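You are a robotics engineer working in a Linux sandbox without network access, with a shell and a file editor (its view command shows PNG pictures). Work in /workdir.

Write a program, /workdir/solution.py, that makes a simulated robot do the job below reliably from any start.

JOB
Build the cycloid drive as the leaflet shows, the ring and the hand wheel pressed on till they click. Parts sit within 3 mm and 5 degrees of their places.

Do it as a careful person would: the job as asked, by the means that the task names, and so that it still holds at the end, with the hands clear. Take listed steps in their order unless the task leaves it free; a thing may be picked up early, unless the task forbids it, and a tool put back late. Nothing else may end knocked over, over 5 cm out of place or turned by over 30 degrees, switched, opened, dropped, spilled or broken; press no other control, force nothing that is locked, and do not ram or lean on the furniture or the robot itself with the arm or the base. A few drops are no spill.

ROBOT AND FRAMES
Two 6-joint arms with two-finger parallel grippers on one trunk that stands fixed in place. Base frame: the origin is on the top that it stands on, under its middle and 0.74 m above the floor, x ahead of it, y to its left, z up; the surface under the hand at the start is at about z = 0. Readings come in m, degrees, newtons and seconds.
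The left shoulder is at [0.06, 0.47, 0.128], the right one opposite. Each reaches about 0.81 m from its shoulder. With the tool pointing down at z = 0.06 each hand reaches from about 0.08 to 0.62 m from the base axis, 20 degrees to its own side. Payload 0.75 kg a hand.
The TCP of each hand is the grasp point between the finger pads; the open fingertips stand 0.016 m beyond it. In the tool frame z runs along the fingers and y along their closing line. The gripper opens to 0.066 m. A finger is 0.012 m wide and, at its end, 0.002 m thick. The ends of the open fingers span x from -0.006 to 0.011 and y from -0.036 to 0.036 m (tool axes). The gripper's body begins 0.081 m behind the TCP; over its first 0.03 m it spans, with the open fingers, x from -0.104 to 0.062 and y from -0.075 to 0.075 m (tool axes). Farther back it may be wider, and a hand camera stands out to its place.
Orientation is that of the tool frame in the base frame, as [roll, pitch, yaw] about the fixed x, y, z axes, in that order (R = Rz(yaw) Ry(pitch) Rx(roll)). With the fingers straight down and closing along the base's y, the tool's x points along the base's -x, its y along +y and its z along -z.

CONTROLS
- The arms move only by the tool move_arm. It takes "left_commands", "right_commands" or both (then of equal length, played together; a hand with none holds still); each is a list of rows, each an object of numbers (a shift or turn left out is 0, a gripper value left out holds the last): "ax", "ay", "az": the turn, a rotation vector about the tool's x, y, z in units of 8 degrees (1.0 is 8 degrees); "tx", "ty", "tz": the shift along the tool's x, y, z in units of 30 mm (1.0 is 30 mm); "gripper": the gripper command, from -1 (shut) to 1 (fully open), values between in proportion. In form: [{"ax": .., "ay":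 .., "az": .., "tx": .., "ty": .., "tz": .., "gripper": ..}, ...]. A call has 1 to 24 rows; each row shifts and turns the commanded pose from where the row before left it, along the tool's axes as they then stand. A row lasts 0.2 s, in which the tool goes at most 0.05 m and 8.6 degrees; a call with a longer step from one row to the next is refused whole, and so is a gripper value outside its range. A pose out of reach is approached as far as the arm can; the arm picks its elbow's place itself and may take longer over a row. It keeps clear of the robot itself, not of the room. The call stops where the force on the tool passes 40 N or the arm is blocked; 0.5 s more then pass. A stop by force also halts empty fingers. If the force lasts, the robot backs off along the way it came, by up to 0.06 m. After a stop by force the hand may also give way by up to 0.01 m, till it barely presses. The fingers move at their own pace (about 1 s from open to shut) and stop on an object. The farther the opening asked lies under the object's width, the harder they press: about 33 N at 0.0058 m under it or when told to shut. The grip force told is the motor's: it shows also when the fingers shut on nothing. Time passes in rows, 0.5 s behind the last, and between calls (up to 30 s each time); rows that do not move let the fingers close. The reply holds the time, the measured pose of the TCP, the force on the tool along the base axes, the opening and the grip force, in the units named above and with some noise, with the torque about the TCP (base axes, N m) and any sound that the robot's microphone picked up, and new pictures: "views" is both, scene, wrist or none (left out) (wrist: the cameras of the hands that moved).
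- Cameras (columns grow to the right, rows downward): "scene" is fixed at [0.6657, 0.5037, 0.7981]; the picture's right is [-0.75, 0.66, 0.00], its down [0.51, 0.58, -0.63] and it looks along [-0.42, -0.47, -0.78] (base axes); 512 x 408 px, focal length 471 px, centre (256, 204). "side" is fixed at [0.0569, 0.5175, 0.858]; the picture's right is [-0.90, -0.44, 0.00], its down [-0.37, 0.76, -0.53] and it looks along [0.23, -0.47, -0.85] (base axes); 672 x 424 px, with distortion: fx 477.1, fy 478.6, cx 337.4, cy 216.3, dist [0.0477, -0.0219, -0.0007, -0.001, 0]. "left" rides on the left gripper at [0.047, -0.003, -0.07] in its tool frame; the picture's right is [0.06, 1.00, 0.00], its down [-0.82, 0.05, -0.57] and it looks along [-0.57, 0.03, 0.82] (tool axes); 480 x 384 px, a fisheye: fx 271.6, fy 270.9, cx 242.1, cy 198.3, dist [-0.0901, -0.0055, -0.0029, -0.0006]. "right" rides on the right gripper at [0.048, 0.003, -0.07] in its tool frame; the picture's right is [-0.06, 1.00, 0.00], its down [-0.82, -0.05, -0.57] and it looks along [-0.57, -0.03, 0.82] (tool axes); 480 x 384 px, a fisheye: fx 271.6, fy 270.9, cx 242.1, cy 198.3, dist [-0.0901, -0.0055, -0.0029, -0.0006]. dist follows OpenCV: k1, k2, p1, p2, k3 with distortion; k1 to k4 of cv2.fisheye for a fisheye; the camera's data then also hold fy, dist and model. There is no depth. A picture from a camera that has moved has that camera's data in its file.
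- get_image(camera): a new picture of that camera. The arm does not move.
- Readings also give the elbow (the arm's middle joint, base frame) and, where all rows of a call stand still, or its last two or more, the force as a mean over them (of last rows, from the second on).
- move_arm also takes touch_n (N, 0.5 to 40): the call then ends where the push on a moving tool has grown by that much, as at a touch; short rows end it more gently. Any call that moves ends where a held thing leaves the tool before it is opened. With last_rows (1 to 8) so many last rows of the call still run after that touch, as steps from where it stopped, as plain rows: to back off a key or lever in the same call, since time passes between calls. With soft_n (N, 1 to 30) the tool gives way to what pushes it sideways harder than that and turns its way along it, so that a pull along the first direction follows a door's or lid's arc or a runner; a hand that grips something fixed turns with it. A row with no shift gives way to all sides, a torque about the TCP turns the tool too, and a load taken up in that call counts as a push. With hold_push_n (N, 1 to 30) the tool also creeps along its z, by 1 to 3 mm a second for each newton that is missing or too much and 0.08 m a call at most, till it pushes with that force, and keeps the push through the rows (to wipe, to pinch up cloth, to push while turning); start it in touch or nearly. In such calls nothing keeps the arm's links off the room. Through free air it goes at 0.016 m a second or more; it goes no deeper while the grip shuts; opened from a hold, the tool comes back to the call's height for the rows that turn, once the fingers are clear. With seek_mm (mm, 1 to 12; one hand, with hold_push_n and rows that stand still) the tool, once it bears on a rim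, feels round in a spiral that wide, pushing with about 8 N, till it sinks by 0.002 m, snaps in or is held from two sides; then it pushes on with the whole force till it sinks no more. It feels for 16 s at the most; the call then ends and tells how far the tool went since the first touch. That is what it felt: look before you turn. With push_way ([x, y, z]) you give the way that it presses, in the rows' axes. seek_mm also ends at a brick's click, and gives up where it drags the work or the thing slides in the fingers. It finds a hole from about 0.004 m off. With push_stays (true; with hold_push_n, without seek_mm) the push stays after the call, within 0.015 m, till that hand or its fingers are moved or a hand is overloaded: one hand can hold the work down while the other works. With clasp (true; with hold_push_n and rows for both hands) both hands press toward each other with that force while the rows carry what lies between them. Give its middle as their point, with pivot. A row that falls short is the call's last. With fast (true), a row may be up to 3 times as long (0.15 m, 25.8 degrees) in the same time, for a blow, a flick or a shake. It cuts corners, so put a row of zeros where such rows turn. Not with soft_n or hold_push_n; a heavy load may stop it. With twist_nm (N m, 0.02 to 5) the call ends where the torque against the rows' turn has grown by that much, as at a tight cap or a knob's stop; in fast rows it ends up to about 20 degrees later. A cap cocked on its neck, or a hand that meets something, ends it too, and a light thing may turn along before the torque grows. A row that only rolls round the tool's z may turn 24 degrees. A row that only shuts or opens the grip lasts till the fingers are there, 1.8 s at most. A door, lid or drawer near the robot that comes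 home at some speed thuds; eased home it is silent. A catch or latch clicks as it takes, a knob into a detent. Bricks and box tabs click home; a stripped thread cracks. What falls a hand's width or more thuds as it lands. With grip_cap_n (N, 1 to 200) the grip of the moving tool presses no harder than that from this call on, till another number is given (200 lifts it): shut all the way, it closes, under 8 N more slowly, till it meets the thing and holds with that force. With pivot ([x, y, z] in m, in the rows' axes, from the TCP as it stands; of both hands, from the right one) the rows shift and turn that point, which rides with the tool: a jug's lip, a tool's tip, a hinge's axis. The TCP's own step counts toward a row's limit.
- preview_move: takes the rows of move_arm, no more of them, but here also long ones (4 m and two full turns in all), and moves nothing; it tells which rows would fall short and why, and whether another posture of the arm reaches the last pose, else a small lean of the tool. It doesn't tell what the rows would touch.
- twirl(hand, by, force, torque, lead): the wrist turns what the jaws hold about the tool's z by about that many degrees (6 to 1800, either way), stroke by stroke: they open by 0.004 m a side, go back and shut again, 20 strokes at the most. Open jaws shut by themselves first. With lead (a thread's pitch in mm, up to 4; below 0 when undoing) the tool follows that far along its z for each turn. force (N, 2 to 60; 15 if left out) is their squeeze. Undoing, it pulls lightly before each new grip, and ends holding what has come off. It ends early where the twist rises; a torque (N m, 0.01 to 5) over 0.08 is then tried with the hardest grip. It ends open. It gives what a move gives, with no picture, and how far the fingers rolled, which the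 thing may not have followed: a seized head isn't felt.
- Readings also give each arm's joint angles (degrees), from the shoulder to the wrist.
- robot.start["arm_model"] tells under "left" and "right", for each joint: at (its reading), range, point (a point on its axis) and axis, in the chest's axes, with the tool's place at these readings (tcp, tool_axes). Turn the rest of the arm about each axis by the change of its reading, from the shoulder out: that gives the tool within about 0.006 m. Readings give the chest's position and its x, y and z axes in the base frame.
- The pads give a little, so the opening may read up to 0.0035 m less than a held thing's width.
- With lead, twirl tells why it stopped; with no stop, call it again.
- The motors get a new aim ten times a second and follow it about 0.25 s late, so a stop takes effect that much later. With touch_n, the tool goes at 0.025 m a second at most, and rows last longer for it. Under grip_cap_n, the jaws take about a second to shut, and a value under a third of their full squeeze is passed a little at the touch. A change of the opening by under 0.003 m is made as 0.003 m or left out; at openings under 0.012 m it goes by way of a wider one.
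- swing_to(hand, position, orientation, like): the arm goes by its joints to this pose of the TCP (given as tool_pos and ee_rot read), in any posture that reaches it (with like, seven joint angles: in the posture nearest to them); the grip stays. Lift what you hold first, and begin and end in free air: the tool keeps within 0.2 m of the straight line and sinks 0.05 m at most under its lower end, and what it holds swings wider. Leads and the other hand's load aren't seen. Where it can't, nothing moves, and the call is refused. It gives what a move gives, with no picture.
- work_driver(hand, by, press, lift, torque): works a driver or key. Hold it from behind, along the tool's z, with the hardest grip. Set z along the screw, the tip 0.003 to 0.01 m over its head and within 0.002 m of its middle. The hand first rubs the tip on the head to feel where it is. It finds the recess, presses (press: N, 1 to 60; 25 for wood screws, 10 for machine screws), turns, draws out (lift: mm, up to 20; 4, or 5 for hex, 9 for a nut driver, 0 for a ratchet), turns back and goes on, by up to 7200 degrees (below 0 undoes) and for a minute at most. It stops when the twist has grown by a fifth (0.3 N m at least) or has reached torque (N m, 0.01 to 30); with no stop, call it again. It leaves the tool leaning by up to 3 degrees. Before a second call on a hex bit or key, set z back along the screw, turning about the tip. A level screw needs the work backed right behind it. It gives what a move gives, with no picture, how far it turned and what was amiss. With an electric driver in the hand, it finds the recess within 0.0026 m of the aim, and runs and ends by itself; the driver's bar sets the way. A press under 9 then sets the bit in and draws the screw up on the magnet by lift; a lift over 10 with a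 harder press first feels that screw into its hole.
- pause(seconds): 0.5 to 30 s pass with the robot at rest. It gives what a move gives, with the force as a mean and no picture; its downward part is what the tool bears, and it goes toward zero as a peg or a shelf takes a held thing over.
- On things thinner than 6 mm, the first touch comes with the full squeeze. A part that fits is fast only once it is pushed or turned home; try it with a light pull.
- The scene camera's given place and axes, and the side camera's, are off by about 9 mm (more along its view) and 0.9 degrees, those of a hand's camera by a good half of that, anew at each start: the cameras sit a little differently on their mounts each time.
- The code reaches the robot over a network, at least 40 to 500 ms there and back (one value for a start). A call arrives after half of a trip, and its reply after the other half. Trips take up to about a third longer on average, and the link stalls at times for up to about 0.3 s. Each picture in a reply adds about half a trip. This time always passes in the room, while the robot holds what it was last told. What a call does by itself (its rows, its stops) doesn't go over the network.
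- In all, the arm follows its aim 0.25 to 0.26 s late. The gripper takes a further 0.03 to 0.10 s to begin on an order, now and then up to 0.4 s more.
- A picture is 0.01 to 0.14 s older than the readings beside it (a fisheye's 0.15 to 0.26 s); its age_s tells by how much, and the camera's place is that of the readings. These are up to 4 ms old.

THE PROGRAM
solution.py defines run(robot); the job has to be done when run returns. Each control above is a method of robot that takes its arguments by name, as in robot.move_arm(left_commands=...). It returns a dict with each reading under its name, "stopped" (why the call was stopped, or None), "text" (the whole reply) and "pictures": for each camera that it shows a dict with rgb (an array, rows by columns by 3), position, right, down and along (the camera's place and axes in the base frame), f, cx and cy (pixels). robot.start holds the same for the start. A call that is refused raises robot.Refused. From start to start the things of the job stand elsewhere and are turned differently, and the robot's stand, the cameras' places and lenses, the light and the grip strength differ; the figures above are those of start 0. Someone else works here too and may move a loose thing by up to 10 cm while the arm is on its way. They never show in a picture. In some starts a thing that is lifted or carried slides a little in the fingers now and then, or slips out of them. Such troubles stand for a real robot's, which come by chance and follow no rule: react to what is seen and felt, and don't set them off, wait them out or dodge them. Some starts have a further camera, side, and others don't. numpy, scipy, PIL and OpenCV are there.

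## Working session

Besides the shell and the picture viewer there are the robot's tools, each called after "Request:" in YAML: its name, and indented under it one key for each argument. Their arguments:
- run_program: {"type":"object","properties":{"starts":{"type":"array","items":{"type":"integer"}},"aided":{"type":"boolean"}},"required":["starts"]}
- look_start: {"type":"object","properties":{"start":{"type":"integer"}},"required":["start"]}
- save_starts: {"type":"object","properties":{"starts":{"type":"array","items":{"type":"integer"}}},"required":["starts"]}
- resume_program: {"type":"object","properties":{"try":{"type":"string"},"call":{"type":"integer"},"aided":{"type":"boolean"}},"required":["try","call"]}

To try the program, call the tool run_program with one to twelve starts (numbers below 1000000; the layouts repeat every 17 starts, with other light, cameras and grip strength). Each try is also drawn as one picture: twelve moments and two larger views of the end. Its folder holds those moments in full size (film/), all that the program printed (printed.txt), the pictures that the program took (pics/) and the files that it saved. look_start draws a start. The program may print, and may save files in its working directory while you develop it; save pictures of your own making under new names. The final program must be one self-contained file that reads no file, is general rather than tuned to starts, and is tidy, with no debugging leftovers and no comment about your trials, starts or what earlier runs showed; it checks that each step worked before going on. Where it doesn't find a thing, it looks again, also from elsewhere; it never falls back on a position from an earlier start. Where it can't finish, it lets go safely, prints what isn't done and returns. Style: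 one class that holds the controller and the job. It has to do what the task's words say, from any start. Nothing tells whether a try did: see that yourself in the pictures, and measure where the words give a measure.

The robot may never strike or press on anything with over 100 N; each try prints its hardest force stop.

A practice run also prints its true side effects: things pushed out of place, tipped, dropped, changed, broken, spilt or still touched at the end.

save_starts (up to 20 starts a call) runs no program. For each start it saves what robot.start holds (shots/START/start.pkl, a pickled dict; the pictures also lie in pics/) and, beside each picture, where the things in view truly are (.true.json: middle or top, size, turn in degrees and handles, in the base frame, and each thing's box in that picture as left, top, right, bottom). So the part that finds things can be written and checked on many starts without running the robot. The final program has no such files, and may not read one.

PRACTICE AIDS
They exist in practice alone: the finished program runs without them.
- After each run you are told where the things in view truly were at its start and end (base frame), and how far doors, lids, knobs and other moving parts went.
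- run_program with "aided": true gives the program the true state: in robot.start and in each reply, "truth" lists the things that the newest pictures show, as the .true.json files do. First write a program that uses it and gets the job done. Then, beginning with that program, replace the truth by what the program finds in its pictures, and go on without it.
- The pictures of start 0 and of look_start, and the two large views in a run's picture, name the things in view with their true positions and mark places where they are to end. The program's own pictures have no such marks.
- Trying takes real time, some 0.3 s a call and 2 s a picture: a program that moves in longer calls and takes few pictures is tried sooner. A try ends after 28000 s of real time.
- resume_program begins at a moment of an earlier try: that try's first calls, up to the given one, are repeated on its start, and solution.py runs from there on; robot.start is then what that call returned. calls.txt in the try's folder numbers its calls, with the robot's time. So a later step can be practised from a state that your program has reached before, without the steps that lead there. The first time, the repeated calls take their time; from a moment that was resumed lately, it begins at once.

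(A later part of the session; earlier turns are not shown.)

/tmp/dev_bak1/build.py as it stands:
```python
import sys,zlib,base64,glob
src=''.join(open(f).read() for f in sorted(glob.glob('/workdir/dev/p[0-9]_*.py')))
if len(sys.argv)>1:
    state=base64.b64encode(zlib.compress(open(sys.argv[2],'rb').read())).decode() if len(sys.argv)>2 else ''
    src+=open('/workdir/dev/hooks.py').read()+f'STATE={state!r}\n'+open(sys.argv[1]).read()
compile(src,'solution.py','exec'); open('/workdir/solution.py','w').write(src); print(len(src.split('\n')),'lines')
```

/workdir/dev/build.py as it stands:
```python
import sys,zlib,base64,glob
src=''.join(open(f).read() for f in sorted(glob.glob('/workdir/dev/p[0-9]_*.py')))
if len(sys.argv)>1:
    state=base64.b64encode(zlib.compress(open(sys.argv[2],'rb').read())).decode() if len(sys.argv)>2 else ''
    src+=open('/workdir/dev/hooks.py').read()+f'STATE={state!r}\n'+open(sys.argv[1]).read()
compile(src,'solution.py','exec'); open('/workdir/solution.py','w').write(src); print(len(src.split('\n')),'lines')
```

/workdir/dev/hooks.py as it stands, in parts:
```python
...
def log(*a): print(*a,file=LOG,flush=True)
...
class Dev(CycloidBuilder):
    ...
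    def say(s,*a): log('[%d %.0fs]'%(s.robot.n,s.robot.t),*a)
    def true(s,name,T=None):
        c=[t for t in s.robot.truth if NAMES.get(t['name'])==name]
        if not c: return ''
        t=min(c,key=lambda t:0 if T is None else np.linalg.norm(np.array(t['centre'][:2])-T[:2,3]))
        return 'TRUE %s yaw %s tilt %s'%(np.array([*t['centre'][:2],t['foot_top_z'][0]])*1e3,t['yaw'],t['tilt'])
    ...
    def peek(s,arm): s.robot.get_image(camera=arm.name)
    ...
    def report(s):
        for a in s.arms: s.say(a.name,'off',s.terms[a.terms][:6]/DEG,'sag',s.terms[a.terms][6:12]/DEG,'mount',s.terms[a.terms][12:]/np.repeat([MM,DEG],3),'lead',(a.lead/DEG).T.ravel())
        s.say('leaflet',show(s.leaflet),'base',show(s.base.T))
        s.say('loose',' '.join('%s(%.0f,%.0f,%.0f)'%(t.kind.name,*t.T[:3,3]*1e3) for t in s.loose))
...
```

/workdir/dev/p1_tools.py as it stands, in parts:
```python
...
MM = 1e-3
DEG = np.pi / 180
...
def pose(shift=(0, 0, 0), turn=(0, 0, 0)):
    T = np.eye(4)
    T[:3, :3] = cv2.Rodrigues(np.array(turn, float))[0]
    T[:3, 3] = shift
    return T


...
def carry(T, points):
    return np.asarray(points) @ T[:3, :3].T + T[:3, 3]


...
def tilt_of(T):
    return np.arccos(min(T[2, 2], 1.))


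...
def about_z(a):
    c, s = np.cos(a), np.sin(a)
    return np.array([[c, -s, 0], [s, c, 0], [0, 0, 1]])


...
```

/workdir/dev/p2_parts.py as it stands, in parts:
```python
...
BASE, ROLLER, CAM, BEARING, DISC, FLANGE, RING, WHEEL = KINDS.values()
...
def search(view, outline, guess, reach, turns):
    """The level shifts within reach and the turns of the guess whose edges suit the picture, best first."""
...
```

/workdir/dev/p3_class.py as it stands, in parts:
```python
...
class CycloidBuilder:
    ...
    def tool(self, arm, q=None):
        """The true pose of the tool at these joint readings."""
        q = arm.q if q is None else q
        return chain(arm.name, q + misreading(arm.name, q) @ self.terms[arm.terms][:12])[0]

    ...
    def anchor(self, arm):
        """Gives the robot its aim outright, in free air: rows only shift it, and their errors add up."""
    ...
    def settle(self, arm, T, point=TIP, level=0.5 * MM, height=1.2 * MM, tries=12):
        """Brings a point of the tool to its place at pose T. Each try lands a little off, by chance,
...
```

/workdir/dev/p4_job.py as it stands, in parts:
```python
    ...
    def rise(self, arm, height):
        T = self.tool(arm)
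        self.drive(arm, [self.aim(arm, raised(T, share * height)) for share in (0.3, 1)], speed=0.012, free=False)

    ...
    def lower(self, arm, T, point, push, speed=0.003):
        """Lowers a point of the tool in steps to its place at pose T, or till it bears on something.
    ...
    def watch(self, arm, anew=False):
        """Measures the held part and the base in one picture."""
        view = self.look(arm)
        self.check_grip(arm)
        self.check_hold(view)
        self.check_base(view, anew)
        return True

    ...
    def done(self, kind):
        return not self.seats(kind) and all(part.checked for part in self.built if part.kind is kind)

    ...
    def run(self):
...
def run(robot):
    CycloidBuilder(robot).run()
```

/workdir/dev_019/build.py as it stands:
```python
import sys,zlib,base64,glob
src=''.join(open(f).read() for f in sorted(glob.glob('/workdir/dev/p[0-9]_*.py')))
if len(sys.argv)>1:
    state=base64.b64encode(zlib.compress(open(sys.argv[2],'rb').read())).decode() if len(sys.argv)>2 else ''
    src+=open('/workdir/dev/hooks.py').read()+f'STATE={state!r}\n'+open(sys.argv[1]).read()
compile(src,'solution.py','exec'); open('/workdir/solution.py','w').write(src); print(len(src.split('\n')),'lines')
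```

Request:
run_program:
  starts: [133,134,135,136,137,138,139,140,141,142,143,144]
  aided: true

```text
start 133: the program ran to its end; ended at 1278 s after 647 calls; force stops 0; side effects: none; picture: runs/022_start133/film.png
truly, at the start (base frame, m): drive base middle [0.338, -0.019, 0.018], turned 99.0 degrees; roller middle [0.153, -0.123, 0.009], turned -90.0 degrees; roller middle [0.198, 0.016, 0.009], turned 172.0 degrees; roller middle [-0.001, 0.266, 0.009], turned 23.0 degrees; roller middle [0.134, 0.211, 0.009], turned 128.0 degrees; roller middle [0.174, 0.063, 0.009], turned -174.0 degrees; roller middle [0.351, 0.099, 0.009], turned -52.0 degrees; roller middle [0.162, 0.282, 0.009], turned 163.0 degrees; eccentric cam middle [0.296, -0.375, 0.021], turned 60.0 degrees; cam bearing middle [0.393, -0.203, 0.005], turned 177.0 degrees; lobed disc middle [0.293, -0.204, 0.014], turned -90.0 degrees; output flange middle [0.177, -0.059, 0.014], turned -91.0 degrees; pin ring middle [0.263, 0.23, 0.012], turned -120.0 degrees; hand wheel middle [0.141, 0.01, 0.009], turned -76.0 degrees; leaflet middle [0.529, 0.013, 0.133], turned -89.0 degrees; disc rest middle [0.293, -0.204, 0.005], turned -90.0 degrees
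truly, at the end (base frame, m): drive base middle [0.338, -0.019, 0.018], turned 99.0 degrees; roller middle [0.325, -0.062, 0.019], turned -71.0 degrees; roller middle [0.383, -0.022, 0.019], turned -49.0 degrees; roller middle [0.369, 0.014, 0.019], turned -39.0 degrees; roller middle [0.299, 0.004, 0.019], turned 153.0 degrees; roller middle [0.364, -0.056, 0.019], turned 145.0 degrees; roller middle [0.331, 0.026, 0.019], turned -54.0 degrees; roller middle [0.296, -0.035, 0.019], turned -93.0 degrees; eccentric cam middle [0.337, -0.015, 0.031], turned 101.0 degrees; cam bearing middle [0.337, -0.016, 0.015], turned -164.0 degrees; lobed disc middle [0.338, -0.015, 0.015], turned -141.0 degrees; output flange middle [0.344, -0.018, 0.025], turned 99.0 degrees; pin ring middle [0.338, -0.019, 0.031], turned -4.0 degrees; hand wheel middle [0.338, -0.019, 0.049], turned -171.0 degrees; ring rest middle [0.264, 0.23, 0.005], turned -120.0 degrees; disc rest middle [0.293, -0.204, 0.005], turned -89.0 degrees
The drive is built.
calls 647 t 1277.6 real 1352 cpu 69

start 134: the program ran to its end; ended at 1103 s after 647 calls; force stops 0; side effects: none; picture: runs/022_start134/film.png
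truly, at the start (base frame, m): drive base middle [0.398, -0.072, 0.018], turned 91.0 degrees; roller middle [0.175, 0.071, 0.009], turned -87.0 degrees; roller middle [0.073, 0.152, 0.009], turned 145.0 degrees; roller middle [0.265, -0.012, 0.009], turned -162.0 degrees; roller middle [0.257, 0.048, 0.009], turned 51.0 degrees; roller middle [0.356, -0.165, 0.009], turned -141.0 degrees; roller middle [0.061, 0.284, 0.009], turned -179.0 degrees; roller middle [0.288, 0.245, 0.009], turned 108.0 degrees; eccentric cam middle [0.37, -0.231, 0.021], turned 58.0 degrees; cam bearing middle [0.5, -0.23, 0.005], turned -36.0 degrees; lobed disc middle [0.271, -0.253, 0.014], turned -126.0 degrees; output flange middle [0.194, -0.36, 0.014], turned -113.0 degrees; pin ring middle [0.375, 0.085, 0.012], turned -117.0 degrees; hand wheel middle [0.244, -0.072, 0.009], turned -10.0 degrees; ring rest middle [0.375, 0.085, 0.005], turned -117.0 degrees; disc rest middle [0.271, -0.253, 0.005], turned -126.0 degrees
truly, at the end (base frame, m): drive base middle [0.398, -0.072, 0.018], turned 91.0 degrees; roller middle [0.363, -0.044, 0.019], turned -117.0 degrees; roller middle [0.433, -0.043, 0.019], turned -117.0 degrees; roller middle [0.354, -0.082, 0.019], turned 179.0 degrees; roller middle [0.418, -0.112, 0.019], turned 22.0 degrees; roller middle [0.379, -0.112, 0.019], turned -139.0 degrees; roller middle [0.442, -0.081, 0.019], turned -78.0 degrees; roller middle [0.397, -0.026, 0.019], turned 51.0 degrees; eccentric cam middle [0.397, -0.068, 0.031], turned 92.0 degrees; cam bearing middle [0.398, -0.068, 0.015], turned -15.0 degrees; lobed disc middle [0.398, -0.068, 0.015], turned 150.0 degrees; output flange middle [0.394, -0.078, 0.025], turned -30.0 degrees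; pin ring middle [0.398, -0.072, 0.031], turned -115.0 degrees; hand wheel middle [0.398, -0.072, 0.049], turned -93.0 degrees; disc rest middle [0.271, -0.253, 0.005], turned -126.0 degrees; sample spool middle [0.14, 0.705, 0.026], turned 0.0 degrees
The drive is built.
calls 647 t 1103.3 real 1258 cpu 70

start 135: the program ran to its end; ended at 2012 s after 985 calls; force stops 0; side effects: none; picture: runs/022_start135/film.png
truly, at the start (base frame, m): drive base middle [0.37, 0.055, 0.018], turned -106.0 degrees; roller middle [0.366, 0.159, 0.009], turned 151.0 degrees; roller middle [0.244, -0.001, 0.009], turned -116.0 degrees; roller middle [0.159, 0.292, 0.009], turned 69.0 degrees; roller middle [0.295, 0.225, 0.009], turned -98.0 degrees; roller middle [0.254, 0.316, 0.009], turned 132.0 degrees; roller middle [0.134, 0.22, 0.009], turned 30.0 degrees; roller middle [0.101, 0.075, 0.009], turned -103.0 degrees; eccentric cam middle [0.289, -0.128, 0.021], turned 29.0 degrees; cam bearing middle [0.258, 0.153, 0.005], turned -14.0 degrees; lobed disc middle [0.387, -0.105, 0.014], turned -67.0 degrees; output flange middle [0.246, -0.265, 0.014], turned -2.0 degrees; pin ring middle [0.396, 0.261, 0.012], turned -94.0 degrees; hand wheel middle [0.209, -0.194, 0.009], turned 130.0 degrees; disc rest middle [0.387, -0.105, 0.005], turned -67.0 degrees; leaflet middle [0.586, 0.045, 0.133], turned -92.0 degrees
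truly, at the end (base frame, m): drive base middle [0.367, 0.046, 0.018], turned -107.0 degrees; roller middle [0.393, 0.008, 0.019], turned 174.0 degrees; roller middle [0.398, 0.079, 0.019], turned -58.0 degrees; roller middle [0.412, 0.042, 0.019], turned -50.0 degrees; roller middle [0.36, 0.091, 0.019], turned -51.0 degrees; roller middle [0.328, 0.069, 0.019], turned 108.0 degrees; roller middle [0.325, 0.029, 0.019], turned 41.0 degrees; roller middle [0.354, 0.003, 0.019], turned -46.0 degrees; eccentric cam middle [0.365, 0.043, 0.031], turned -111.0 degrees; cam bearing middle [0.366, 0.043, 0.015], turned -17.0 degrees; lobed disc middle [0.366, 0.043, 0.015], turned -47.0 degrees; output flange middle [0.36, 0.048, 0.025], turned -107.0 degrees; pin ring middle [0.367, 0.046, 0.031], turned -107.0 degrees; hand wheel middle [0.367, 0.046, 0.049], turned -17.0 degrees; ring rest middle [0.395, 0.261, 0.005], turned -94.0 degrees; sample spool middle [0.14, 0.805, 0.026], turned 0.0 degrees
Trying again, as the cam does not go on.
Trying again, as the wheel does not go on.
The drive is built.
calls 985 t 2011.9 real 2117 cpu 76

start 136: the program ran to its end; ended at 1221 s after 667 calls; force stops 0; side effects: none; picture: runs/022_start136/film.png
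truly, at the start (base frame, m): drive base middle [0.311, -0.031, 0.018], turned -90.0 degrees; roller middle [0.201, 0.416, 0.009], turned -153.0 degrees; roller middle [0.407, -0.006, 0.009], turned -19.0 degrees; roller middle [0.372, 0.067, 0.009], turned 159.0 degrees; roller middle [0.167, 0.177, 0.009], turned 124.0 degrees; roller middle [0.516, 0.262, 0.009], turned 80.0 degrees; roller middle [0.3, 0.369, 0.009], turned 10.0 degrees; roller middle [0.266, 0.173, 0.009], turned 79.0 degrees; eccentric cam middle [0.195, -0.019, 0.021], turned -109.0 degrees; cam bearing middle [0.435, -0.204, 0.005], turned 92.0 degrees; lobed disc middle [0.307, -0.164, 0.014], turned -91.0 degrees; output flange middle [0.289, -0.262, 0.014], turned -60.0 degrees; pin ring middle [0.391, 0.237, 0.012], turned -89.0 degrees; hand wheel middle [0.169, -0.104, 0.009], turned -59.0 degrees; ring rest middle [0.391, 0.237, 0.005], turned -89.0 degrees; disc rest middle [0.307, -0.164, 0.005], turned -91.0 degrees
truly, at the end (base frame, m): drive base middle [0.311, -0.031, 0.018], turned -90.0 degrees; roller middle [0.346, -0.059, 0.019], turned -51.0 degrees; roller middle [0.276, -0.058, 0.019], turned 159.0 degrees; roller middle [0.267, -0.02, 0.019], turned 121.0 degrees; roller middle [0.311, -0.076, 0.019], turned 40.0 degrees; roller middle [0.292, 0.01, 0.019], turned 67.0 degrees; eccentric cam middle [0.311, -0.035, 0.031], turned -87.0 degrees; cam bearing middle [0.311, -0.034, 0.015], turned 119.0 degrees; lobed disc middle [0.311, -0.034, 0.015], turned -91.0 degrees; output flange middle [0.304, -0.031, 0.025], turned -91.0 degrees; pin ring middle [0.311, -0.031, 0.031], turned -90.0 degrees; hand wheel middle [0.311, -0.031, 0.049], turned -45.0 degrees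; ring rest middle [0.391, 0.237, 0.005], turned -89.0 degrees; disc rest middle [0.306, -0.164, 0.005], turned -91.0 degrees
Trying again, as the wheel does not go on.
The drive is built.
calls 667 t 1220.9 real 1403 cpu 70

start 137: the program ran to its end; ended at 1312 s after 740 calls; force stops 0; side effects: none; picture: runs/022_start137/film.png
truly, at the start (base frame, m): drive base middle [0.278, -0.018, 0.018], turned 51.0 degrees; roller middle [0.109, -0.188, 0.009], turned 3.0 degrees; roller middle [0.347, 0.108, 0.009], turned -60.0 degrees; roller middle [0.081, -0.118, 0.009], turned -47.0 degrees; roller middle [0.257, 0.309, 0.009], turned -53.0 degrees; roller middle [0.122, 0.142, 0.009], turned -126.0 degrees; roller middle [0.04, 0.304, 0.009], turned 176.0 degrees; roller middle [-0.025, 0.327, 0.009], turned -63.0 degrees; eccentric cam middle [0.355, -0.241, 0.021], turned 163.0 degrees; cam bearing middle [0.115, 0.064, 0.005], turned -158.0 degrees; lobed disc middle [0.224, -0.196, 0.014], turned -108.0 degrees; output flange middle [-0.051, -0.3, 0.014], turned 45.0 degrees; pin ring middle [0.233, 0.194, 0.012], turned -86.0 degrees; hand wheel middle [0.147, -0.014, 0.009], turned 117.0 degrees; leaflet middle [0.488, -0.081, 0.133], turned -90.0 degrees; disc rest middle [0.224, -0.196, 0.005], turned -108.0 degrees
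truly, at the end (base frame, m): drive base middle [0.278, -0.018, 0.018], turned 51.0 degrees; roller middle [0.268, 0.026, 0.019], turned -10.0 degrees; roller middle [0.307, 0.017, 0.019], turned -72.0 degrees; roller middle [0.267, -0.062, 0.019], turned -74.0 degrees; roller middle [0.238, 0.001, 0.019], turned -82.0 degrees; roller middle [0.237, -0.038, 0.019], turned -121.0 degrees; roller middle [0.306, -0.054, 0.019], turned 79.0 degrees; roller middle [0.323, -0.019, 0.019], turned -96.0 degrees; eccentric cam middle [0.28, -0.015, 0.031], turned 50.0 degrees; cam bearing middle [0.28, -0.015, 0.015], turned 123.0 degrees; lobed disc middle [0.28, -0.016, 0.015], turned -70.0 degrees; output flange middle [0.283, -0.022, 0.025], turned 50.0 degrees; pin ring middle [0.278, -0.018, 0.031], turned -1.0 degrees; hand wheel middle [0.278, -0.018, 0.049], turned 141.0 degrees; disc rest middle [0.224, -0.196, 0.005], turned -108.0 degrees; ring rest middle [0.233, 0.195, 0.005], turned -86.0 degrees
Trying again, as the right arm was stopped: stopped in row 9 (right hand): the held thing left the tool; the commanded pose is now the measured one.
The drive is built.
calls 740 t 1312.4 real 1476 cpu 79

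start 138: the program ran to its end; ended at 1239 s after 690 calls; force stops 0; side effects: none; picture: runs/022_start138/film.png
truly, at the start (base frame, m): drive base middle [0.378, -0.01, 0.018], turned -36.0 degrees; roller middle [0.181, -0.08, 0.009], turned -13.0 degrees; roller middle [0.235, -0.103, 0.009], turned -65.0 degrees; roller middle [0.219, 0.2, 0.009], turned 37.0 degrees; roller middle [0.468, 0.3, 0.009], turned 107.0 degrees; roller middle [0.168, -0.119, 0.009], turned -37.0 degrees; roller middle [0.103, 0.001, 0.009], turned 142.0 degrees; roller middle [0.175, 0.131, 0.009], turned 127.0 degrees; eccentric cam middle [0.225, -0.021, 0.021], turned -43.0 degrees; cam bearing middle [0.341, -0.289, 0.005], turned 69.0 degrees; lobed disc middle [0.359, -0.167, 0.014], turned -59.0 degrees; output flange middle [0.244, -0.305, 0.014], turned -85.0 degrees; pin ring middle [0.338, 0.172, 0.012], turned -71.0 degrees; hand wheel middle [0.428, -0.384, 0.009], turned -154.0 degrees; ring rest middle [0.338, 0.172, 0.005], turned -71.0 degrees; disc rest middle [0.359, -0.167, 0.005], turned -59.0 degrees
truly, at the end (base frame, m): drive base middle [0.378, -0.01, 0.018], turned -36.0 degrees; roller middle [0.38, -0.055, 0.019], turned -20.0 degrees; roller middle [0.344, -0.039, 0.019], turned -72.0 degrees; roller middle [0.357, 0.03, 0.019], turned 43.0 degrees; roller middle [0.396, 0.032, 0.019], turned -179.0 degrees; roller middle [0.415, -0.036, 0.019], turned -64.0 degrees; roller middle [0.422, 0.002, 0.019], turned 45.0 degrees; roller middle [0.334, -0.002, 0.019], turned -160.0 degrees; eccentric cam middle [0.381, -0.012, 0.031], turned -42.0 degrees; cam bearing middle [0.381, -0.012, 0.015], turned 93.0 degrees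; lobed disc middle [0.381, -0.012, 0.015], turned 83.0 degrees; output flange middle [0.385, -0.011, 0.025], turned 81.0 degrees; pin ring middle [0.378, -0.01, 0.031], turned 67.0 degrees; hand wheel middle [0.378, -0.01, 0.049], turned -85.0 degrees; ring rest middle [0.338, 0.172, 0.005], turned -71.0 degrees; disc rest middle [0.361, -0.164, 0.005], turned -58.0 degrees
Trying again, as the wheel does not go on.
The drive is built.
calls 690 t 1239.1 real 1393 cpu 65

start 139: the program ran to its end; ended at 1177 s after 666 calls; force stops 0; side effects: none; picture: runs/022_start139/film.png
truly, at the start (base frame, m): drive base middle [0.362, 0.028, 0.018], turned 151.0 degrees; roller middle [0.274, 0.213, 0.009], turned 157.0 degrees; roller middle [0.26, 0.274, 0.009], turned 173.0 degrees; roller middle [0.252, -0.025, 0.009], turned -173.0 degrees; roller middle [0.0, 0.077, 0.009], turned -74.0 degrees; roller middle [0.315, -0.087, 0.009], turned -9.0 degrees; roller middle [0.219, -0.114, 0.009], turned 52.0 degrees; roller middle [0.255, 0.363, 0.009], turned 121.0 degrees; eccentric cam middle [0.166, -0.315, 0.021], turned 84.0 degrees; cam bearing middle [0.155, 0.089, 0.005], turned -89.0 degrees; lobed disc middle [0.325, -0.174, 0.014], turned -93.0 degrees; output flange middle [0.345, -0.28, 0.014], turned 76.0 degrees; pin ring middle [0.399, 0.242, 0.012], turned -95.0 degrees; hand wheel middle [0.13, -0.084, 0.009], turned -48.0 degrees; ring rest middle [0.399, 0.242, 0.005], turned -95.0 degrees; disc rest middle [0.325, -0.174, 0.005], turned -93.0 degrees
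truly, at the end (base frame, m): drive base middle [0.362, 0.028, 0.018], turned 151.0 degrees; roller middle [0.321, 0.011, 0.019], turned 148.0 degrees; roller middle [0.355, 0.073, 0.019], turned 162.0 degrees; roller middle [0.393, 0.061, 0.019], turned -165.0 degrees; roller middle [0.408, 0.025, 0.019], turned -36.0 degrees; roller middle [0.389, -0.009, 0.019], turned -10.0 degrees; roller middle [0.35, -0.016, 0.019], turned 44.0 degrees; roller middle [0.323, 0.05, 0.019], turned 94.0 degrees; eccentric cam middle [0.359, 0.03, 0.031], turned 147.0 degrees; cam bearing middle [0.359, 0.03, 0.015], turned -71.0 degrees; lobed disc middle [0.36, 0.03, 0.015], turned -85.0 degrees; output flange middle [0.365, 0.034, 0.025], turned 154.0 degrees; pin ring middle [0.362, 0.028, 0.031], turned -106.0 degrees; hand wheel middle [0.362, 0.028, 0.049], turned -30.0 degrees; ring rest middle [0.398, 0.243, 0.005], turned -95.0 degrees; disc rest middle [0.326, -0.173, 0.005], turned -92.0 degrees
The drive is built.
calls 666 t 1177.0 real 1394 cpu 69

start 140: the program ran to its end; ended at 1210 s after 673 calls; force stops 0; side effects: none; picture: runs/022_start140/film.png
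truly, at the start (base frame, m): drive base middle [0.305, -0.044, 0.018], turned -92.0 degrees; roller middle [0.147, 0.016, 0.009], turned 165.0 degrees; roller middle [0.4, 0.064, 0.009], turned -36.0 degrees; roller middle [0.184, 0.208, 0.009], turned 169.0 degrees; roller middle [0.435, 0.261, 0.009], turned -14.0 degrees; roller middle [0.154, -0.097, 0.009], turned 79.0 degrees; roller middle [0.118, 0.232, 0.009], turned -105.0 degrees; roller middle [0.002, 0.207, 0.009], turned 141.0 degrees; eccentric cam middle [0.19, -0.047, 0.021], turned -172.0 degrees; cam bearing middle [0.266, -0.383, 0.005], turned 34.0 degrees; lobed disc middle [0.341, -0.18, 0.014], turned -111.0 degrees; output flange middle [0.12, -0.205, 0.014], turned -114.0 degrees; pin ring middle [0.273, 0.147, 0.012], turned -90.0 degrees; hand wheel middle [0.298, -0.29, 0.009], turned -55.0 degrees; ring rest middle [0.273, 0.147, 0.005], turned -90.0 degrees; disc rest middle [0.341, -0.18, 0.005], turned -111.0 degrees
truly, at the end (base frame, m): drive base middle [0.305, -0.044, 0.018], turned -92.0 degrees; roller middle [0.261, -0.032, 0.019], turned 73.0 degrees; roller middle [0.339, -0.073, 0.019], turned -97.0 degrees; roller middle [0.326, -0.004, 0.019], turned -180.0 degrees; roller middle [0.303, -0.089, 0.019], turned -46.0 degrees; roller middle [0.269, -0.07, 0.019], turned 57.0 degrees; roller middle [0.349, -0.035, 0.019], turned -18.0 degrees; roller middle [0.287, -0.002, 0.019], turned -162.0 degrees; eccentric cam middle [0.305, -0.047, 0.031], turned -84.0 degrees; cam bearing middle [0.305, -0.047, 0.015], turned 72.0 degrees; lobed disc middle [0.305, -0.047, 0.015], turned -92.0 degrees; output flange middle [0.298, -0.044, 0.025], turned -90.0 degrees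; pin ring middle [0.305, -0.044, 0.031], turned -41.0 degrees; hand wheel middle [0.305, -0.044, 0.049], turned 44.0 degrees; disc rest middle [0.341, -0.18, 0.005], turned -111.0 degrees; ring rest middle [0.273, 0.147, 0.005], turned -90.0 degrees
Trying again, as the wheel does not go on.
The drive is built.
calls 673 t 1209.6 real 1385 cpu 70

start 141: the program ran to its end; ended at 1001 s after 567 calls; force stops 0; side effects: none; picture: runs/022_start141/film.png
truly, at the start (base frame, m): drive base middle [0.223, 0.058, 0.018], turned 86.0 degrees; roller middle [0.329, 0.066, 0.009], turned 170.0 degrees; roller middle [0.16, 0.206, 0.009], turned -66.0 degrees; roller middle [0.058, 0.06, 0.009], turned -34.0 degrees; roller middle [0.205, 0.231, 0.009], turned -78.0 degrees; roller middle [0.1, 0.025, 0.009], turned -68.0 degrees; roller middle [0.367, 0.098, 0.009], turned 84.0 degrees; roller middle [0.215, -0.043, 0.009], turned 95.0 degrees; eccentric cam middle [0.022, -0.104, 0.021], turned 168.0 degrees; cam bearing middle [0.359, -0.206, 0.005], turned 79.0 degrees; lobed disc middle [0.31, -0.092, 0.014], turned -122.0 degrees; output flange middle [0.142, -0.084, 0.014], turned 127.0 degrees; pin ring middle [0.316, 0.203, 0.012], turned -94.0 degrees; hand wheel middle [0.217, -0.178, 0.009], turned -102.0 degrees; disc rest middle [0.31, -0.092, 0.005], turned -122.0 degrees; ring rest middle [0.316, 0.203, 0.005], turned -94.0 degrees
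truly, at the end (base frame, m): drive base middle [0.223, 0.058, 0.018], turned 86.0 degrees; roller middle [0.266, 0.045, 0.019], turned 156.0 degrees; roller middle [0.226, 0.103, 0.019], turned -53.0 degrees; roller middle [0.201, 0.019, 0.019], turned -46.0 degrees; roller middle [0.189, 0.088, 0.019], turned -93.0 degrees; roller middle [0.24, 0.016, 0.019], turned -53.0 degrees; roller middle [0.26, 0.084, 0.019], turned 70.0 degrees; roller middle [0.178, 0.051, 0.019], turned 91.0 degrees; eccentric cam middle [0.223, 0.062, 0.031], turned 83.0 degrees; cam bearing middle [0.223, 0.062, 0.015], turned 106.0 degrees; lobed disc middle [0.223, 0.062, 0.015], turned -33.0 degrees; output flange middle [0.229, 0.058, 0.025], turned 87.0 degrees; pin ring middle [0.223, 0.058, 0.031], turned -119.0 degrees; hand wheel middle [0.223, 0.058, 0.049], turned -138.0 degrees; ring rest middle [0.316, 0.203, 0.005], turned -94.0 degrees; sample spool middle [0.09, 0.755, 0.026], turned 0.0 degrees
The drive is built.
calls 567 t 1000.9 real 1169 cpu 67

start 142: the program ran to its end; ended at 1141 s after 624 calls; force stops 0; side effects: none; picture: runs/022_start142/film.png
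truly, at the start (base frame, m): drive base middle [0.242, 0.017, 0.018], turned -170.0 degrees; roller middle [0.35, 0.308, 0.009], turned 133.0 degrees; roller middle [0.396, 0.268, 0.009], turned 162.0 degrees; roller middle [0.063, 0.1, 0.009], turned 73.0 degrees; roller middle [0.4, -0.051, 0.009], turned -110.0 degrees; roller middle [0.124, -0.067, 0.009], turned 73.0 degrees; roller middle [0.433, -0.119, 0.009], turned 22.0 degrees; roller middle [0.244, 0.135, 0.009], turned 73.0 degrees; eccentric cam middle [0.153, -0.365, 0.021], turned -102.0 degrees; cam bearing middle [0.351, -0.062, 0.005], turned -59.0 degrees; lobed disc middle [0.21, -0.223, 0.014], turned -79.0 degrees; output flange middle [0.343, -0.373, 0.014], turned 48.0 degrees; pin ring middle [0.398, 0.138, 0.012], turned -93.0 degrees; hand wheel middle [0.229, -0.132, 0.009], turned -134.0 degrees; ring rest middle [0.398, 0.138, 0.005], turned -93.0 degrees; disc rest middle [0.21, -0.223, 0.005], turned -79.0 degrees
truly, at the end (base frame, m): drive base middle [0.242, 0.017, 0.018], turned -171.0 degrees; roller middle [0.22, -0.022, 0.019], turned 92.0 degrees; roller middle [0.286, 0.005, 0.019], turned 131.0 degrees; roller middle [0.197, 0.01, 0.019], turned 86.0 degrees; roller middle [0.209, 0.048, 0.019], turned -81.0 degrees; roller middle [0.259, -0.024, 0.019], turned 92.0 degrees; roller middle [0.245, 0.063, 0.019], turned 49.0 degrees; roller middle [0.279, 0.043, 0.019], turned 72.0 degrees; eccentric cam middle [0.238, 0.017, 0.031], turned -172.0 degrees; cam bearing middle [0.238, 0.017, 0.015], turned -41.0 degrees; lobed disc middle [0.239, 0.017, 0.015], turned -51.0 degrees; output flange middle [0.248, 0.015, 0.025], turned 71.0 degrees; pin ring middle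 [0.242, 0.017, 0.031], turned -119.0 degrees; hand wheel middle [0.242, 0.017, 0.049], turned -122.0 degrees; disc rest middle [0.21, -0.223, 0.005], turned -79.0 degrees; ring rest middle [0.398, 0.138, 0.005], turned -93.0 degrees
The drive is built.
calls 624 t 1141.2 real 1312 cpu 71

start 143: the program ran to its end; ended at 1664 s after 932 calls; force stops 0; side effects: none; picture: runs/022_start143/film.png
truly, at the start (base frame, m): drive base middle [0.291, 0.091, 0.018], turned -77.0 degrees; roller middle [0.324, 0.378, 0.009], turned -138.0 degrees; roller middle [0.271, 0.211, 0.009], turned 27.0 degrees; roller middle [0.411, 0.034, 0.009], turned -37.0 degrees; roller middle [0.114, 0.024, 0.009], turned -24.0 degrees; roller middle [0.405, 0.142, 0.009], turned 4.0 degrees; roller middle [0.135, 0.108, 0.009], turned 100.0 degrees; roller middle [0.231, 0.211, 0.009], turned -5.0 degrees; eccentric cam middle [0.209, -0.281, 0.021], turned 95.0 degrees; cam bearing middle [0.341, -0.29, 0.005], turned -145.0 degrees; lobed disc middle [0.198, -0.075, 0.014], turned -101.0 degrees; output flange middle [0.164, -0.177, 0.014], turned 80.0 degrees; pin ring middle [0.416, 0.251, 0.012], turned -89.0 degrees; hand wheel middle [0.363, -0.186, 0.009], turned 126.0 degrees; ring rest middle [0.416, 0.251, 0.005], turned -89.0 degrees; disc rest middle [0.198, -0.075, 0.005], turned -101.0 degrees
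truly, at the end (base frame, m): drive base middle [0.291, 0.088, 0.018], turned -77.0 degrees; roller middle [0.332, 0.068, 0.019], turned -178.0 degrees; roller middle [0.301, 0.132, 0.019], turned 21.0 degrees; roller middle [0.263, 0.052, 0.019], turned -46.0 degrees; roller middle [0.246, 0.088, 0.019], turned -1.0 degrees; roller middle [0.301, 0.044, 0.019], turned -31.0 degrees; roller middle [0.263, 0.123, 0.019], turned 124.0 degrees; roller middle [0.332, 0.108, 0.019], turned -3.0 degrees; eccentric cam middle [0.292, 0.084, 0.031], turned -74.0 degrees; cam bearing middle [0.292, 0.084, 0.015], turned 31.0 degrees; lobed disc middle [0.292, 0.084, 0.015], turned 103.0 degrees; output flange middle [0.285, 0.086, 0.025], turned -78.0 degrees; pin ring middle [0.291, 0.088, 0.031], turned -129.0 degrees; hand wheel middle [0.291, 0.088, 0.049], turned -167.0 degrees; ring rest middle [0.415, 0.252, 0.005], turned -89.0 degrees
Trying again, as the left arm was stopped: stopped in row 10 (left hand): the held thing left the tool; the commanded pose is now the measured one.
Trying again, as the base is not where it was.
Trying again, as the base is not in sight.
The drive is built.
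calls 932 t 1664.3 real 1789 cpu 92

start 144: the program ran to its end; ended at 1133 s after 596 calls; force stops 0; side effects: none; picture: runs/022_start144/film.png
truly, at the start (base frame, m): drive base middle [0.201, 0.106, 0.018], turned 176.0 degrees; roller middle [0.156, 0.003, 0.009], turned -52.0 degrees; roller middle [0.307, 0.162, 0.009], turned -140.0 degrees; roller middle [0.344, 0.039, 0.009], turned 45.0 degrees; roller middle [0.144, 0.286, 0.009], turned 105.0 degrees; roller middle [0.261, -0.009, 0.009], turned -177.0 degrees; roller middle [0.061, 0.05, 0.009], turned -55.0 degrees; roller middle [0.188, 0.344, 0.009], turned 5.0 degrees; eccentric cam middle [0.183, -0.252, 0.021], turned -59.0 degrees; cam bearing middle [0.338, -0.028, 0.005], turned 113.0 degrees; lobed disc middle [0.256, -0.16, 0.014], turned -90.0 degrees; output flange middle [0.026, -0.109, 0.014], turned -126.0 degrees; pin ring middle [0.27, 0.251, 0.012], turned -80.0 degrees; hand wheel middle [0.172, -0.126, 0.009], turned 84.0 degrees; leaflet middle [0.49, -0.016, 0.133], turned -90.0 degrees; disc rest middle [0.256, -0.16, 0.005], turned -90.0 degrees
truly, at the end (base frame, m): drive base middle [0.201, 0.106, 0.018], turned 176.0 degrees; roller middle [0.208, 0.062, 0.019], turned -46.0 degrees; roller middle [0.24, 0.084, 0.019], turned -153.0 degrees; roller middle [0.243, 0.123, 0.019], turned 52.0 degrees; roller middle [0.171, 0.073, 0.019], turned 101.0 degrees; roller middle [0.176, 0.144, 0.019], turned 179.0 degrees; roller middle [0.215, 0.149, 0.019], turned 4.0 degrees; roller middle [0.156, 0.11, 0.019], turned -29.0 degrees; eccentric cam middle [0.198, 0.107, 0.031], turned 176.0 degrees; cam bearing middle [0.198, 0.107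, 0.015], turned 99.0 degrees; lobed disc middle [0.198, 0.107, 0.015], turned 58.0 degrees; output flange middle [0.202, 0.113, 0.025], turned 178.0 degrees; pin ring middle [0.201, 0.106, 0.031], turned -81.0 degrees; hand wheel middle [0.201, 0.107, 0.049], turned 84.0 degrees; ring rest middle [0.269, 0.252, 0.005], turned -80.0 degrees; disc rest middle [0.255, -0.16, 0.005], turned -90.0 degrees
The drive is built.
calls 596 t 1132.7 real 1323 cpu 69
```

```bash
cd /workdir; for s in 133 134 135 136 138 139 140 141 142 143; do echo "== $s"; python3 - $s <<'EOF'
import sys,re
s=sys.argv[1]; L=open(f'/workdir/runs/022_start{s}/log.txt').read().split('\n'); out=[]
for l in L:
    if 'CAMTURN' in l:
        y=re.findall(r'yaw (-?[\d.]+)',l); out.append('CT%s(%+.0f)'%(l.split()[3],(float(y[0])-float(y[1])+180)%360-180)); b=float(y[1])
    elif 'DONE' in l and l.split()[3] in('disc','flange','ring','wheel'):
        y=re.findall(r'yaw (-?[\d.]+)',l); b=float(y[-1]); out.append('|%s %+.0f|'%(l.split()[3],(float(y[-2])-b+180)%360-180))
    elif re.search('lower (wheel|flange)',l):
        y=re.findall(r'yaw (-?[\d.]+)',l); z=re.search(r'\[\s*(-?[\d.]+)\s+(-?[\d.]+)\s+(-?[\d.]+)\s*\] F',l)
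        if y: out.append('%s%s(%+.0f)'%(l.split()[3][0],'%.0f'%float(z.group(3)),(float(y[0])-b+180)%360-180))
    elif 'TROUBLE' in l: out.append('T')
print(' '.join(out))
EOF
done; cat dev/pecks.py | head -30; python3 dev/pecks.py 022
```

```text
== 133
CT-6.0(-6) CT-2.1(+0) CT-0.3(+1) |disc +1| f-3(+1) |flange +1| |ring +1| w-5(+2) |wheel +2|
== 134
CT-7.0(-7) CT0.3(+0) |disc +0| f-1(+0) f-1(+0) f-7(+0) |flange +1| |ring +1| w-1(+1) w-1(+1) w-3(+1) |wheel +1|
== 135
T CT-5.5(-6) CT-1.4(-1) |disc -1| f-0(-1) f-1(-1) f-6(-1) |flange -3| |ring -3| w0(-3) w0(-3) w1(-3) w1(-4) T w1(-4) w-1(-4) w-7(-5) |wheel -4|
== 136
CT-4.2(-5) CT-2.4(-2) CT0.1(+0) |disc +0| f-6(+0) |flange +1| |ring +1| w-1(+2) w-1(+2) w-1(+2) w-2(+3) T w0(+3) w-6(+3) |wheel +3|
== 138
CT8.6(+10) CT2.9(+1) CT-2.2(-3) |disc -1| f-5(-2) |flange -2| |ring -2| w-2(-2) w-1(-2) w-1(-2) w-2(-2) T w0(-2) w-6(-2) |wheel -6|
== 139
CT-10.5(-11) CT-0.2(-1) |disc -1| f-6(-2) |flange -3| |ring -3| w-7(-3) |wheel -4|
== 140
CT4.1(+6) CT1.5(+2) |disc +2| f-5(+2) |flange +4| |ring +4| w-1(+4) w-1(+4) w-1(+4) w-1(+4) T w-0(+4) w-1(+5) w-1(+6) w-5(+7) |wheel +8|
== 141
CT-0.7(-3) |disc -3| f-6(-1) |flange -3| |ring -3| w-6(-3) |wheel -3|
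== 142
CT-6.6(-8) CT-2.1(-2) CT-0.6(+0) |disc +0| f-1(+0) f-2(+0) f-7(+0) |flange -1| |ring -1| w-5(-1) |wheel -1|
== 143
T T T CT-6.4(-7) CT-1.8(+0) CT0.3(+2) |disc +2| f-0(+2) f-1(+2) f-4(+3) |flange +3| |ring +3| w-6(+4) |wheel +3|
import re,glob,sys,numpy as np,collections
np.set_printoptions(precision=2,suppress=True,linewidth=200)
S=collections.defaultdict(list); sett=collections.Counter(); first=[]
vec=lambda s:np.array(s.split(),float)
for pat in sys.argv[1:]:
  for run in sorted(glob.glob(f'runs/{pat}_start*')):
    L=open(run+'/log.txt').read().split('\n'); tries=0; last=None; kind=None
    for i,l in enumerate(L):
        m=re.search(r'PICK (\w+)',l)
        if m: kind=m.group(1); tries=0
        m=re.search(r'settle (\w+) (\d+) \[([^]]*)\]',l)
        if m: last=(m.group(1)=='True',int(m.group(2)),vec(m.group(3))); sett[(m.group(1),min(int(m.group(2)),6))]+=1
        m=re.search(r'lower (\w+) push ([58]): \[([^]]*)\]',l)
        if m:
            e=vec(m.group(3)); ok=e[2]<-2
            if m.group(2)=='5': tries+=1; e5=e
            if ok or m.group(2)=='8':
                name=m.group(1) if m.group(1)!='hand' else 'hand-'+kind
                if tries==1: first.append((name,ok,last[0],np.hypot(*last[2][:2]),*e5,m.group(2)))
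            if ok: S[name].append(tries); tries=0
for k,v in S.items(): print(k,len(v),'first %.2f'%np.mean(np.array(v)==1),sorted(x for x in v if x>1))
print(sorted(sett.items()))
F=[f for f in first if not f[0].startswith('hand')]
for ok in (True,False):
    a=np.array([f[2:7] for f in F if f[1]==ok],float); print('ok' if ok else 'fail',len(a),'settled',a[:,0].mean(),'resid',a[:,1].mean(),'mean',a[:,2:].mean(0),'std',a[:,2:].std(0))
print(' | '.join('%s %d %.1f %.1f %.1f'%(f[0][:3],f[2],f[4],f[5],f[6]) for f in F if not f[1]))
hand-roller 86 first 1.00 []
roller 84 first 0.94 [2, 2, 2, 2, 2]
hand-cam 14 first 1.00 []
cam 12 first 0.83 [2, 7]
hand-bearing 12 first 1.00 []
bearing 24 first 1.00 []
hand-disc 15 first 0.93 [3]
disc 25 first 0.68 [2, 2, 3, 3, 3, 4, 4, 6]
hand-flange 12 first 1.00 []
flange 12 first 0.67 [2, 2, 2, 2]
hand-ring 12 first 1.00 []
ring 12 first 0.67 [2, 2, 2, 3]
hand-wheel 16 first 1.00 []
wheel 12 first 0.75 [2, 2, 2]
[(('True', 0), 123), (('True', 1), 651), (('True', 2), 178), (('True', 3), 88), (('True', 4), 31), (('True', 5), 16), (('True', 6), 20)]
ok 155 settled 1.0 resid 0.362927930104727 mean [ 0.07 -0.03 -4.75] std [0.61 0.33 1.86]
fail 31 settled 1.0 resid 0.32544426883742433 mean [ 1.62  0.04 -0.05] std [0.8  0.45 1.43]
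rol 1 1.1 0.1 -0.0 | fla 1 1.5 -0.3 -1.4 | whe 1 1.2 0.0 -1.3 | cam 1 2.8 0.2 0.6 | dis 1 1.7 1.2 -1.0 | dis 1 0.8 0.2 5.9 | fla 1 1.4 0.7 -0.3 | rin 1 0.8 -0.3 0.6 | whe 1 1.5 -0.1 0.2 | rol 1 1.5 0.1 0.6 | rin 1 2.8 0.1 1.0 | whe 1 2.2 -0.1 -0.9 | rol 1 1.0 0.1 -0.9 | cam 1 2.0 -0.1 0.8 | dis 1 3.0 0.2 -1.6 | dis 1 0.9 0.2 1.3 | whe 1 1.0 -0.4 -0.8 | rin 1 0.5 -0.4 1.1 | whe 1 0.8 -0.1 -1.5 | rol 1 2.2 -0.8 0.8 | rol 1 0.8 0.3 -1.5 | dis 1 1.3 -0.2 -0.3 | dis 1 2.7 -0.3 -0.6 | rin 1 -0.0 -0.1 -0.1 | whe 1 2.1 0.5 -1.0 | whe 1 1.1 0.2 -0.9 | dis 1 1.6 -0.7 -1.0 | fla 1 2.2 0.8 -1.1 | cam 1 2.8 0.8 1.6 | dis 1 1.8 0.3 0.5 | fla 1 3.0 -0.8 -0.2
```

```bash
cd /workdir; cat > dev/e9.py <<'EOF'
def experiment(d):
    rng=np.random.default_rng(int(abs(d.robot.start['pictures']['left']['rgb'].sum()))); done=set()
    def thread(arm,mouth,point,leeway,watch,pecks):
        if arm.held and leeway<0.0006:
            kind=arm.held.kind; key=(kind.name,len(d.built),leeway)
            for n in range(0 if key in done else 2 if kind is ROLLER else 12 if kind is WHEEL else 6):
                done.add(key)
                r,t=rng.choice([-1.5,-1.0,-0.5,0,0.5]),rng.choice([0,0,0,-0.5,0.5]); x,y,_=about_z(arm.q[0])@[r*MM,t*MM,0]
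                d.settle(arm,pose((x,y,0.004))@mouth(),point,2.5*leeway,2*MM); watch()
                swing=tilt_of(d.tool(arm)@arm.held.in_hand)/DEG
                d.settle(arm,pose((x,y,0.003))@mouth(),point,leeway,1.5*MM)
                e0=about_z(arm.q[0]).T@(carry(d.tool(arm),point)-carry(mouth(),point))*1e3; hs=[]; c0=d.true('cam')
                for push in (0.005,0.008):
                    hs.append(d.lower(arm,pose((x,y,0))@mouth(),point,push,0.0011)*1e3)
                    if hs[-1]<-2: break
                e1=about_z(arm.q[0]).T@(carry(d.tool(arm),point)-carry(mouth(),point))*1e3
                d.rise(arm,0.005-min(hs[-1],0)*MM); d.peek(arm)
                d.say('PECK',repr(dict(kind=kind.name,leeway=leeway,arm=arm.name,n=n,r=float(r),t=float(t),e0=e0.round(2).tolist(),e1=e1.round(2).tolist(),hs=np.round(hs,1).tolist(),swing=round(float(swing),1),lean=round(float(180-tilt_of(d.tool(arm))/DEG)),q=(arm.q/DEG).round().tolist(),c0=c0,c1=d.true('cam'))))
                if n%4==3: d.anchor(arm)
        return Dev.thread(d,arm,mouth,point,leeway,watch,pecks)
    d.thread=thread
    d.run(); d.report()
EOF
python3 dev/build.py dev/e9.py
```

```text
1995 lines
```

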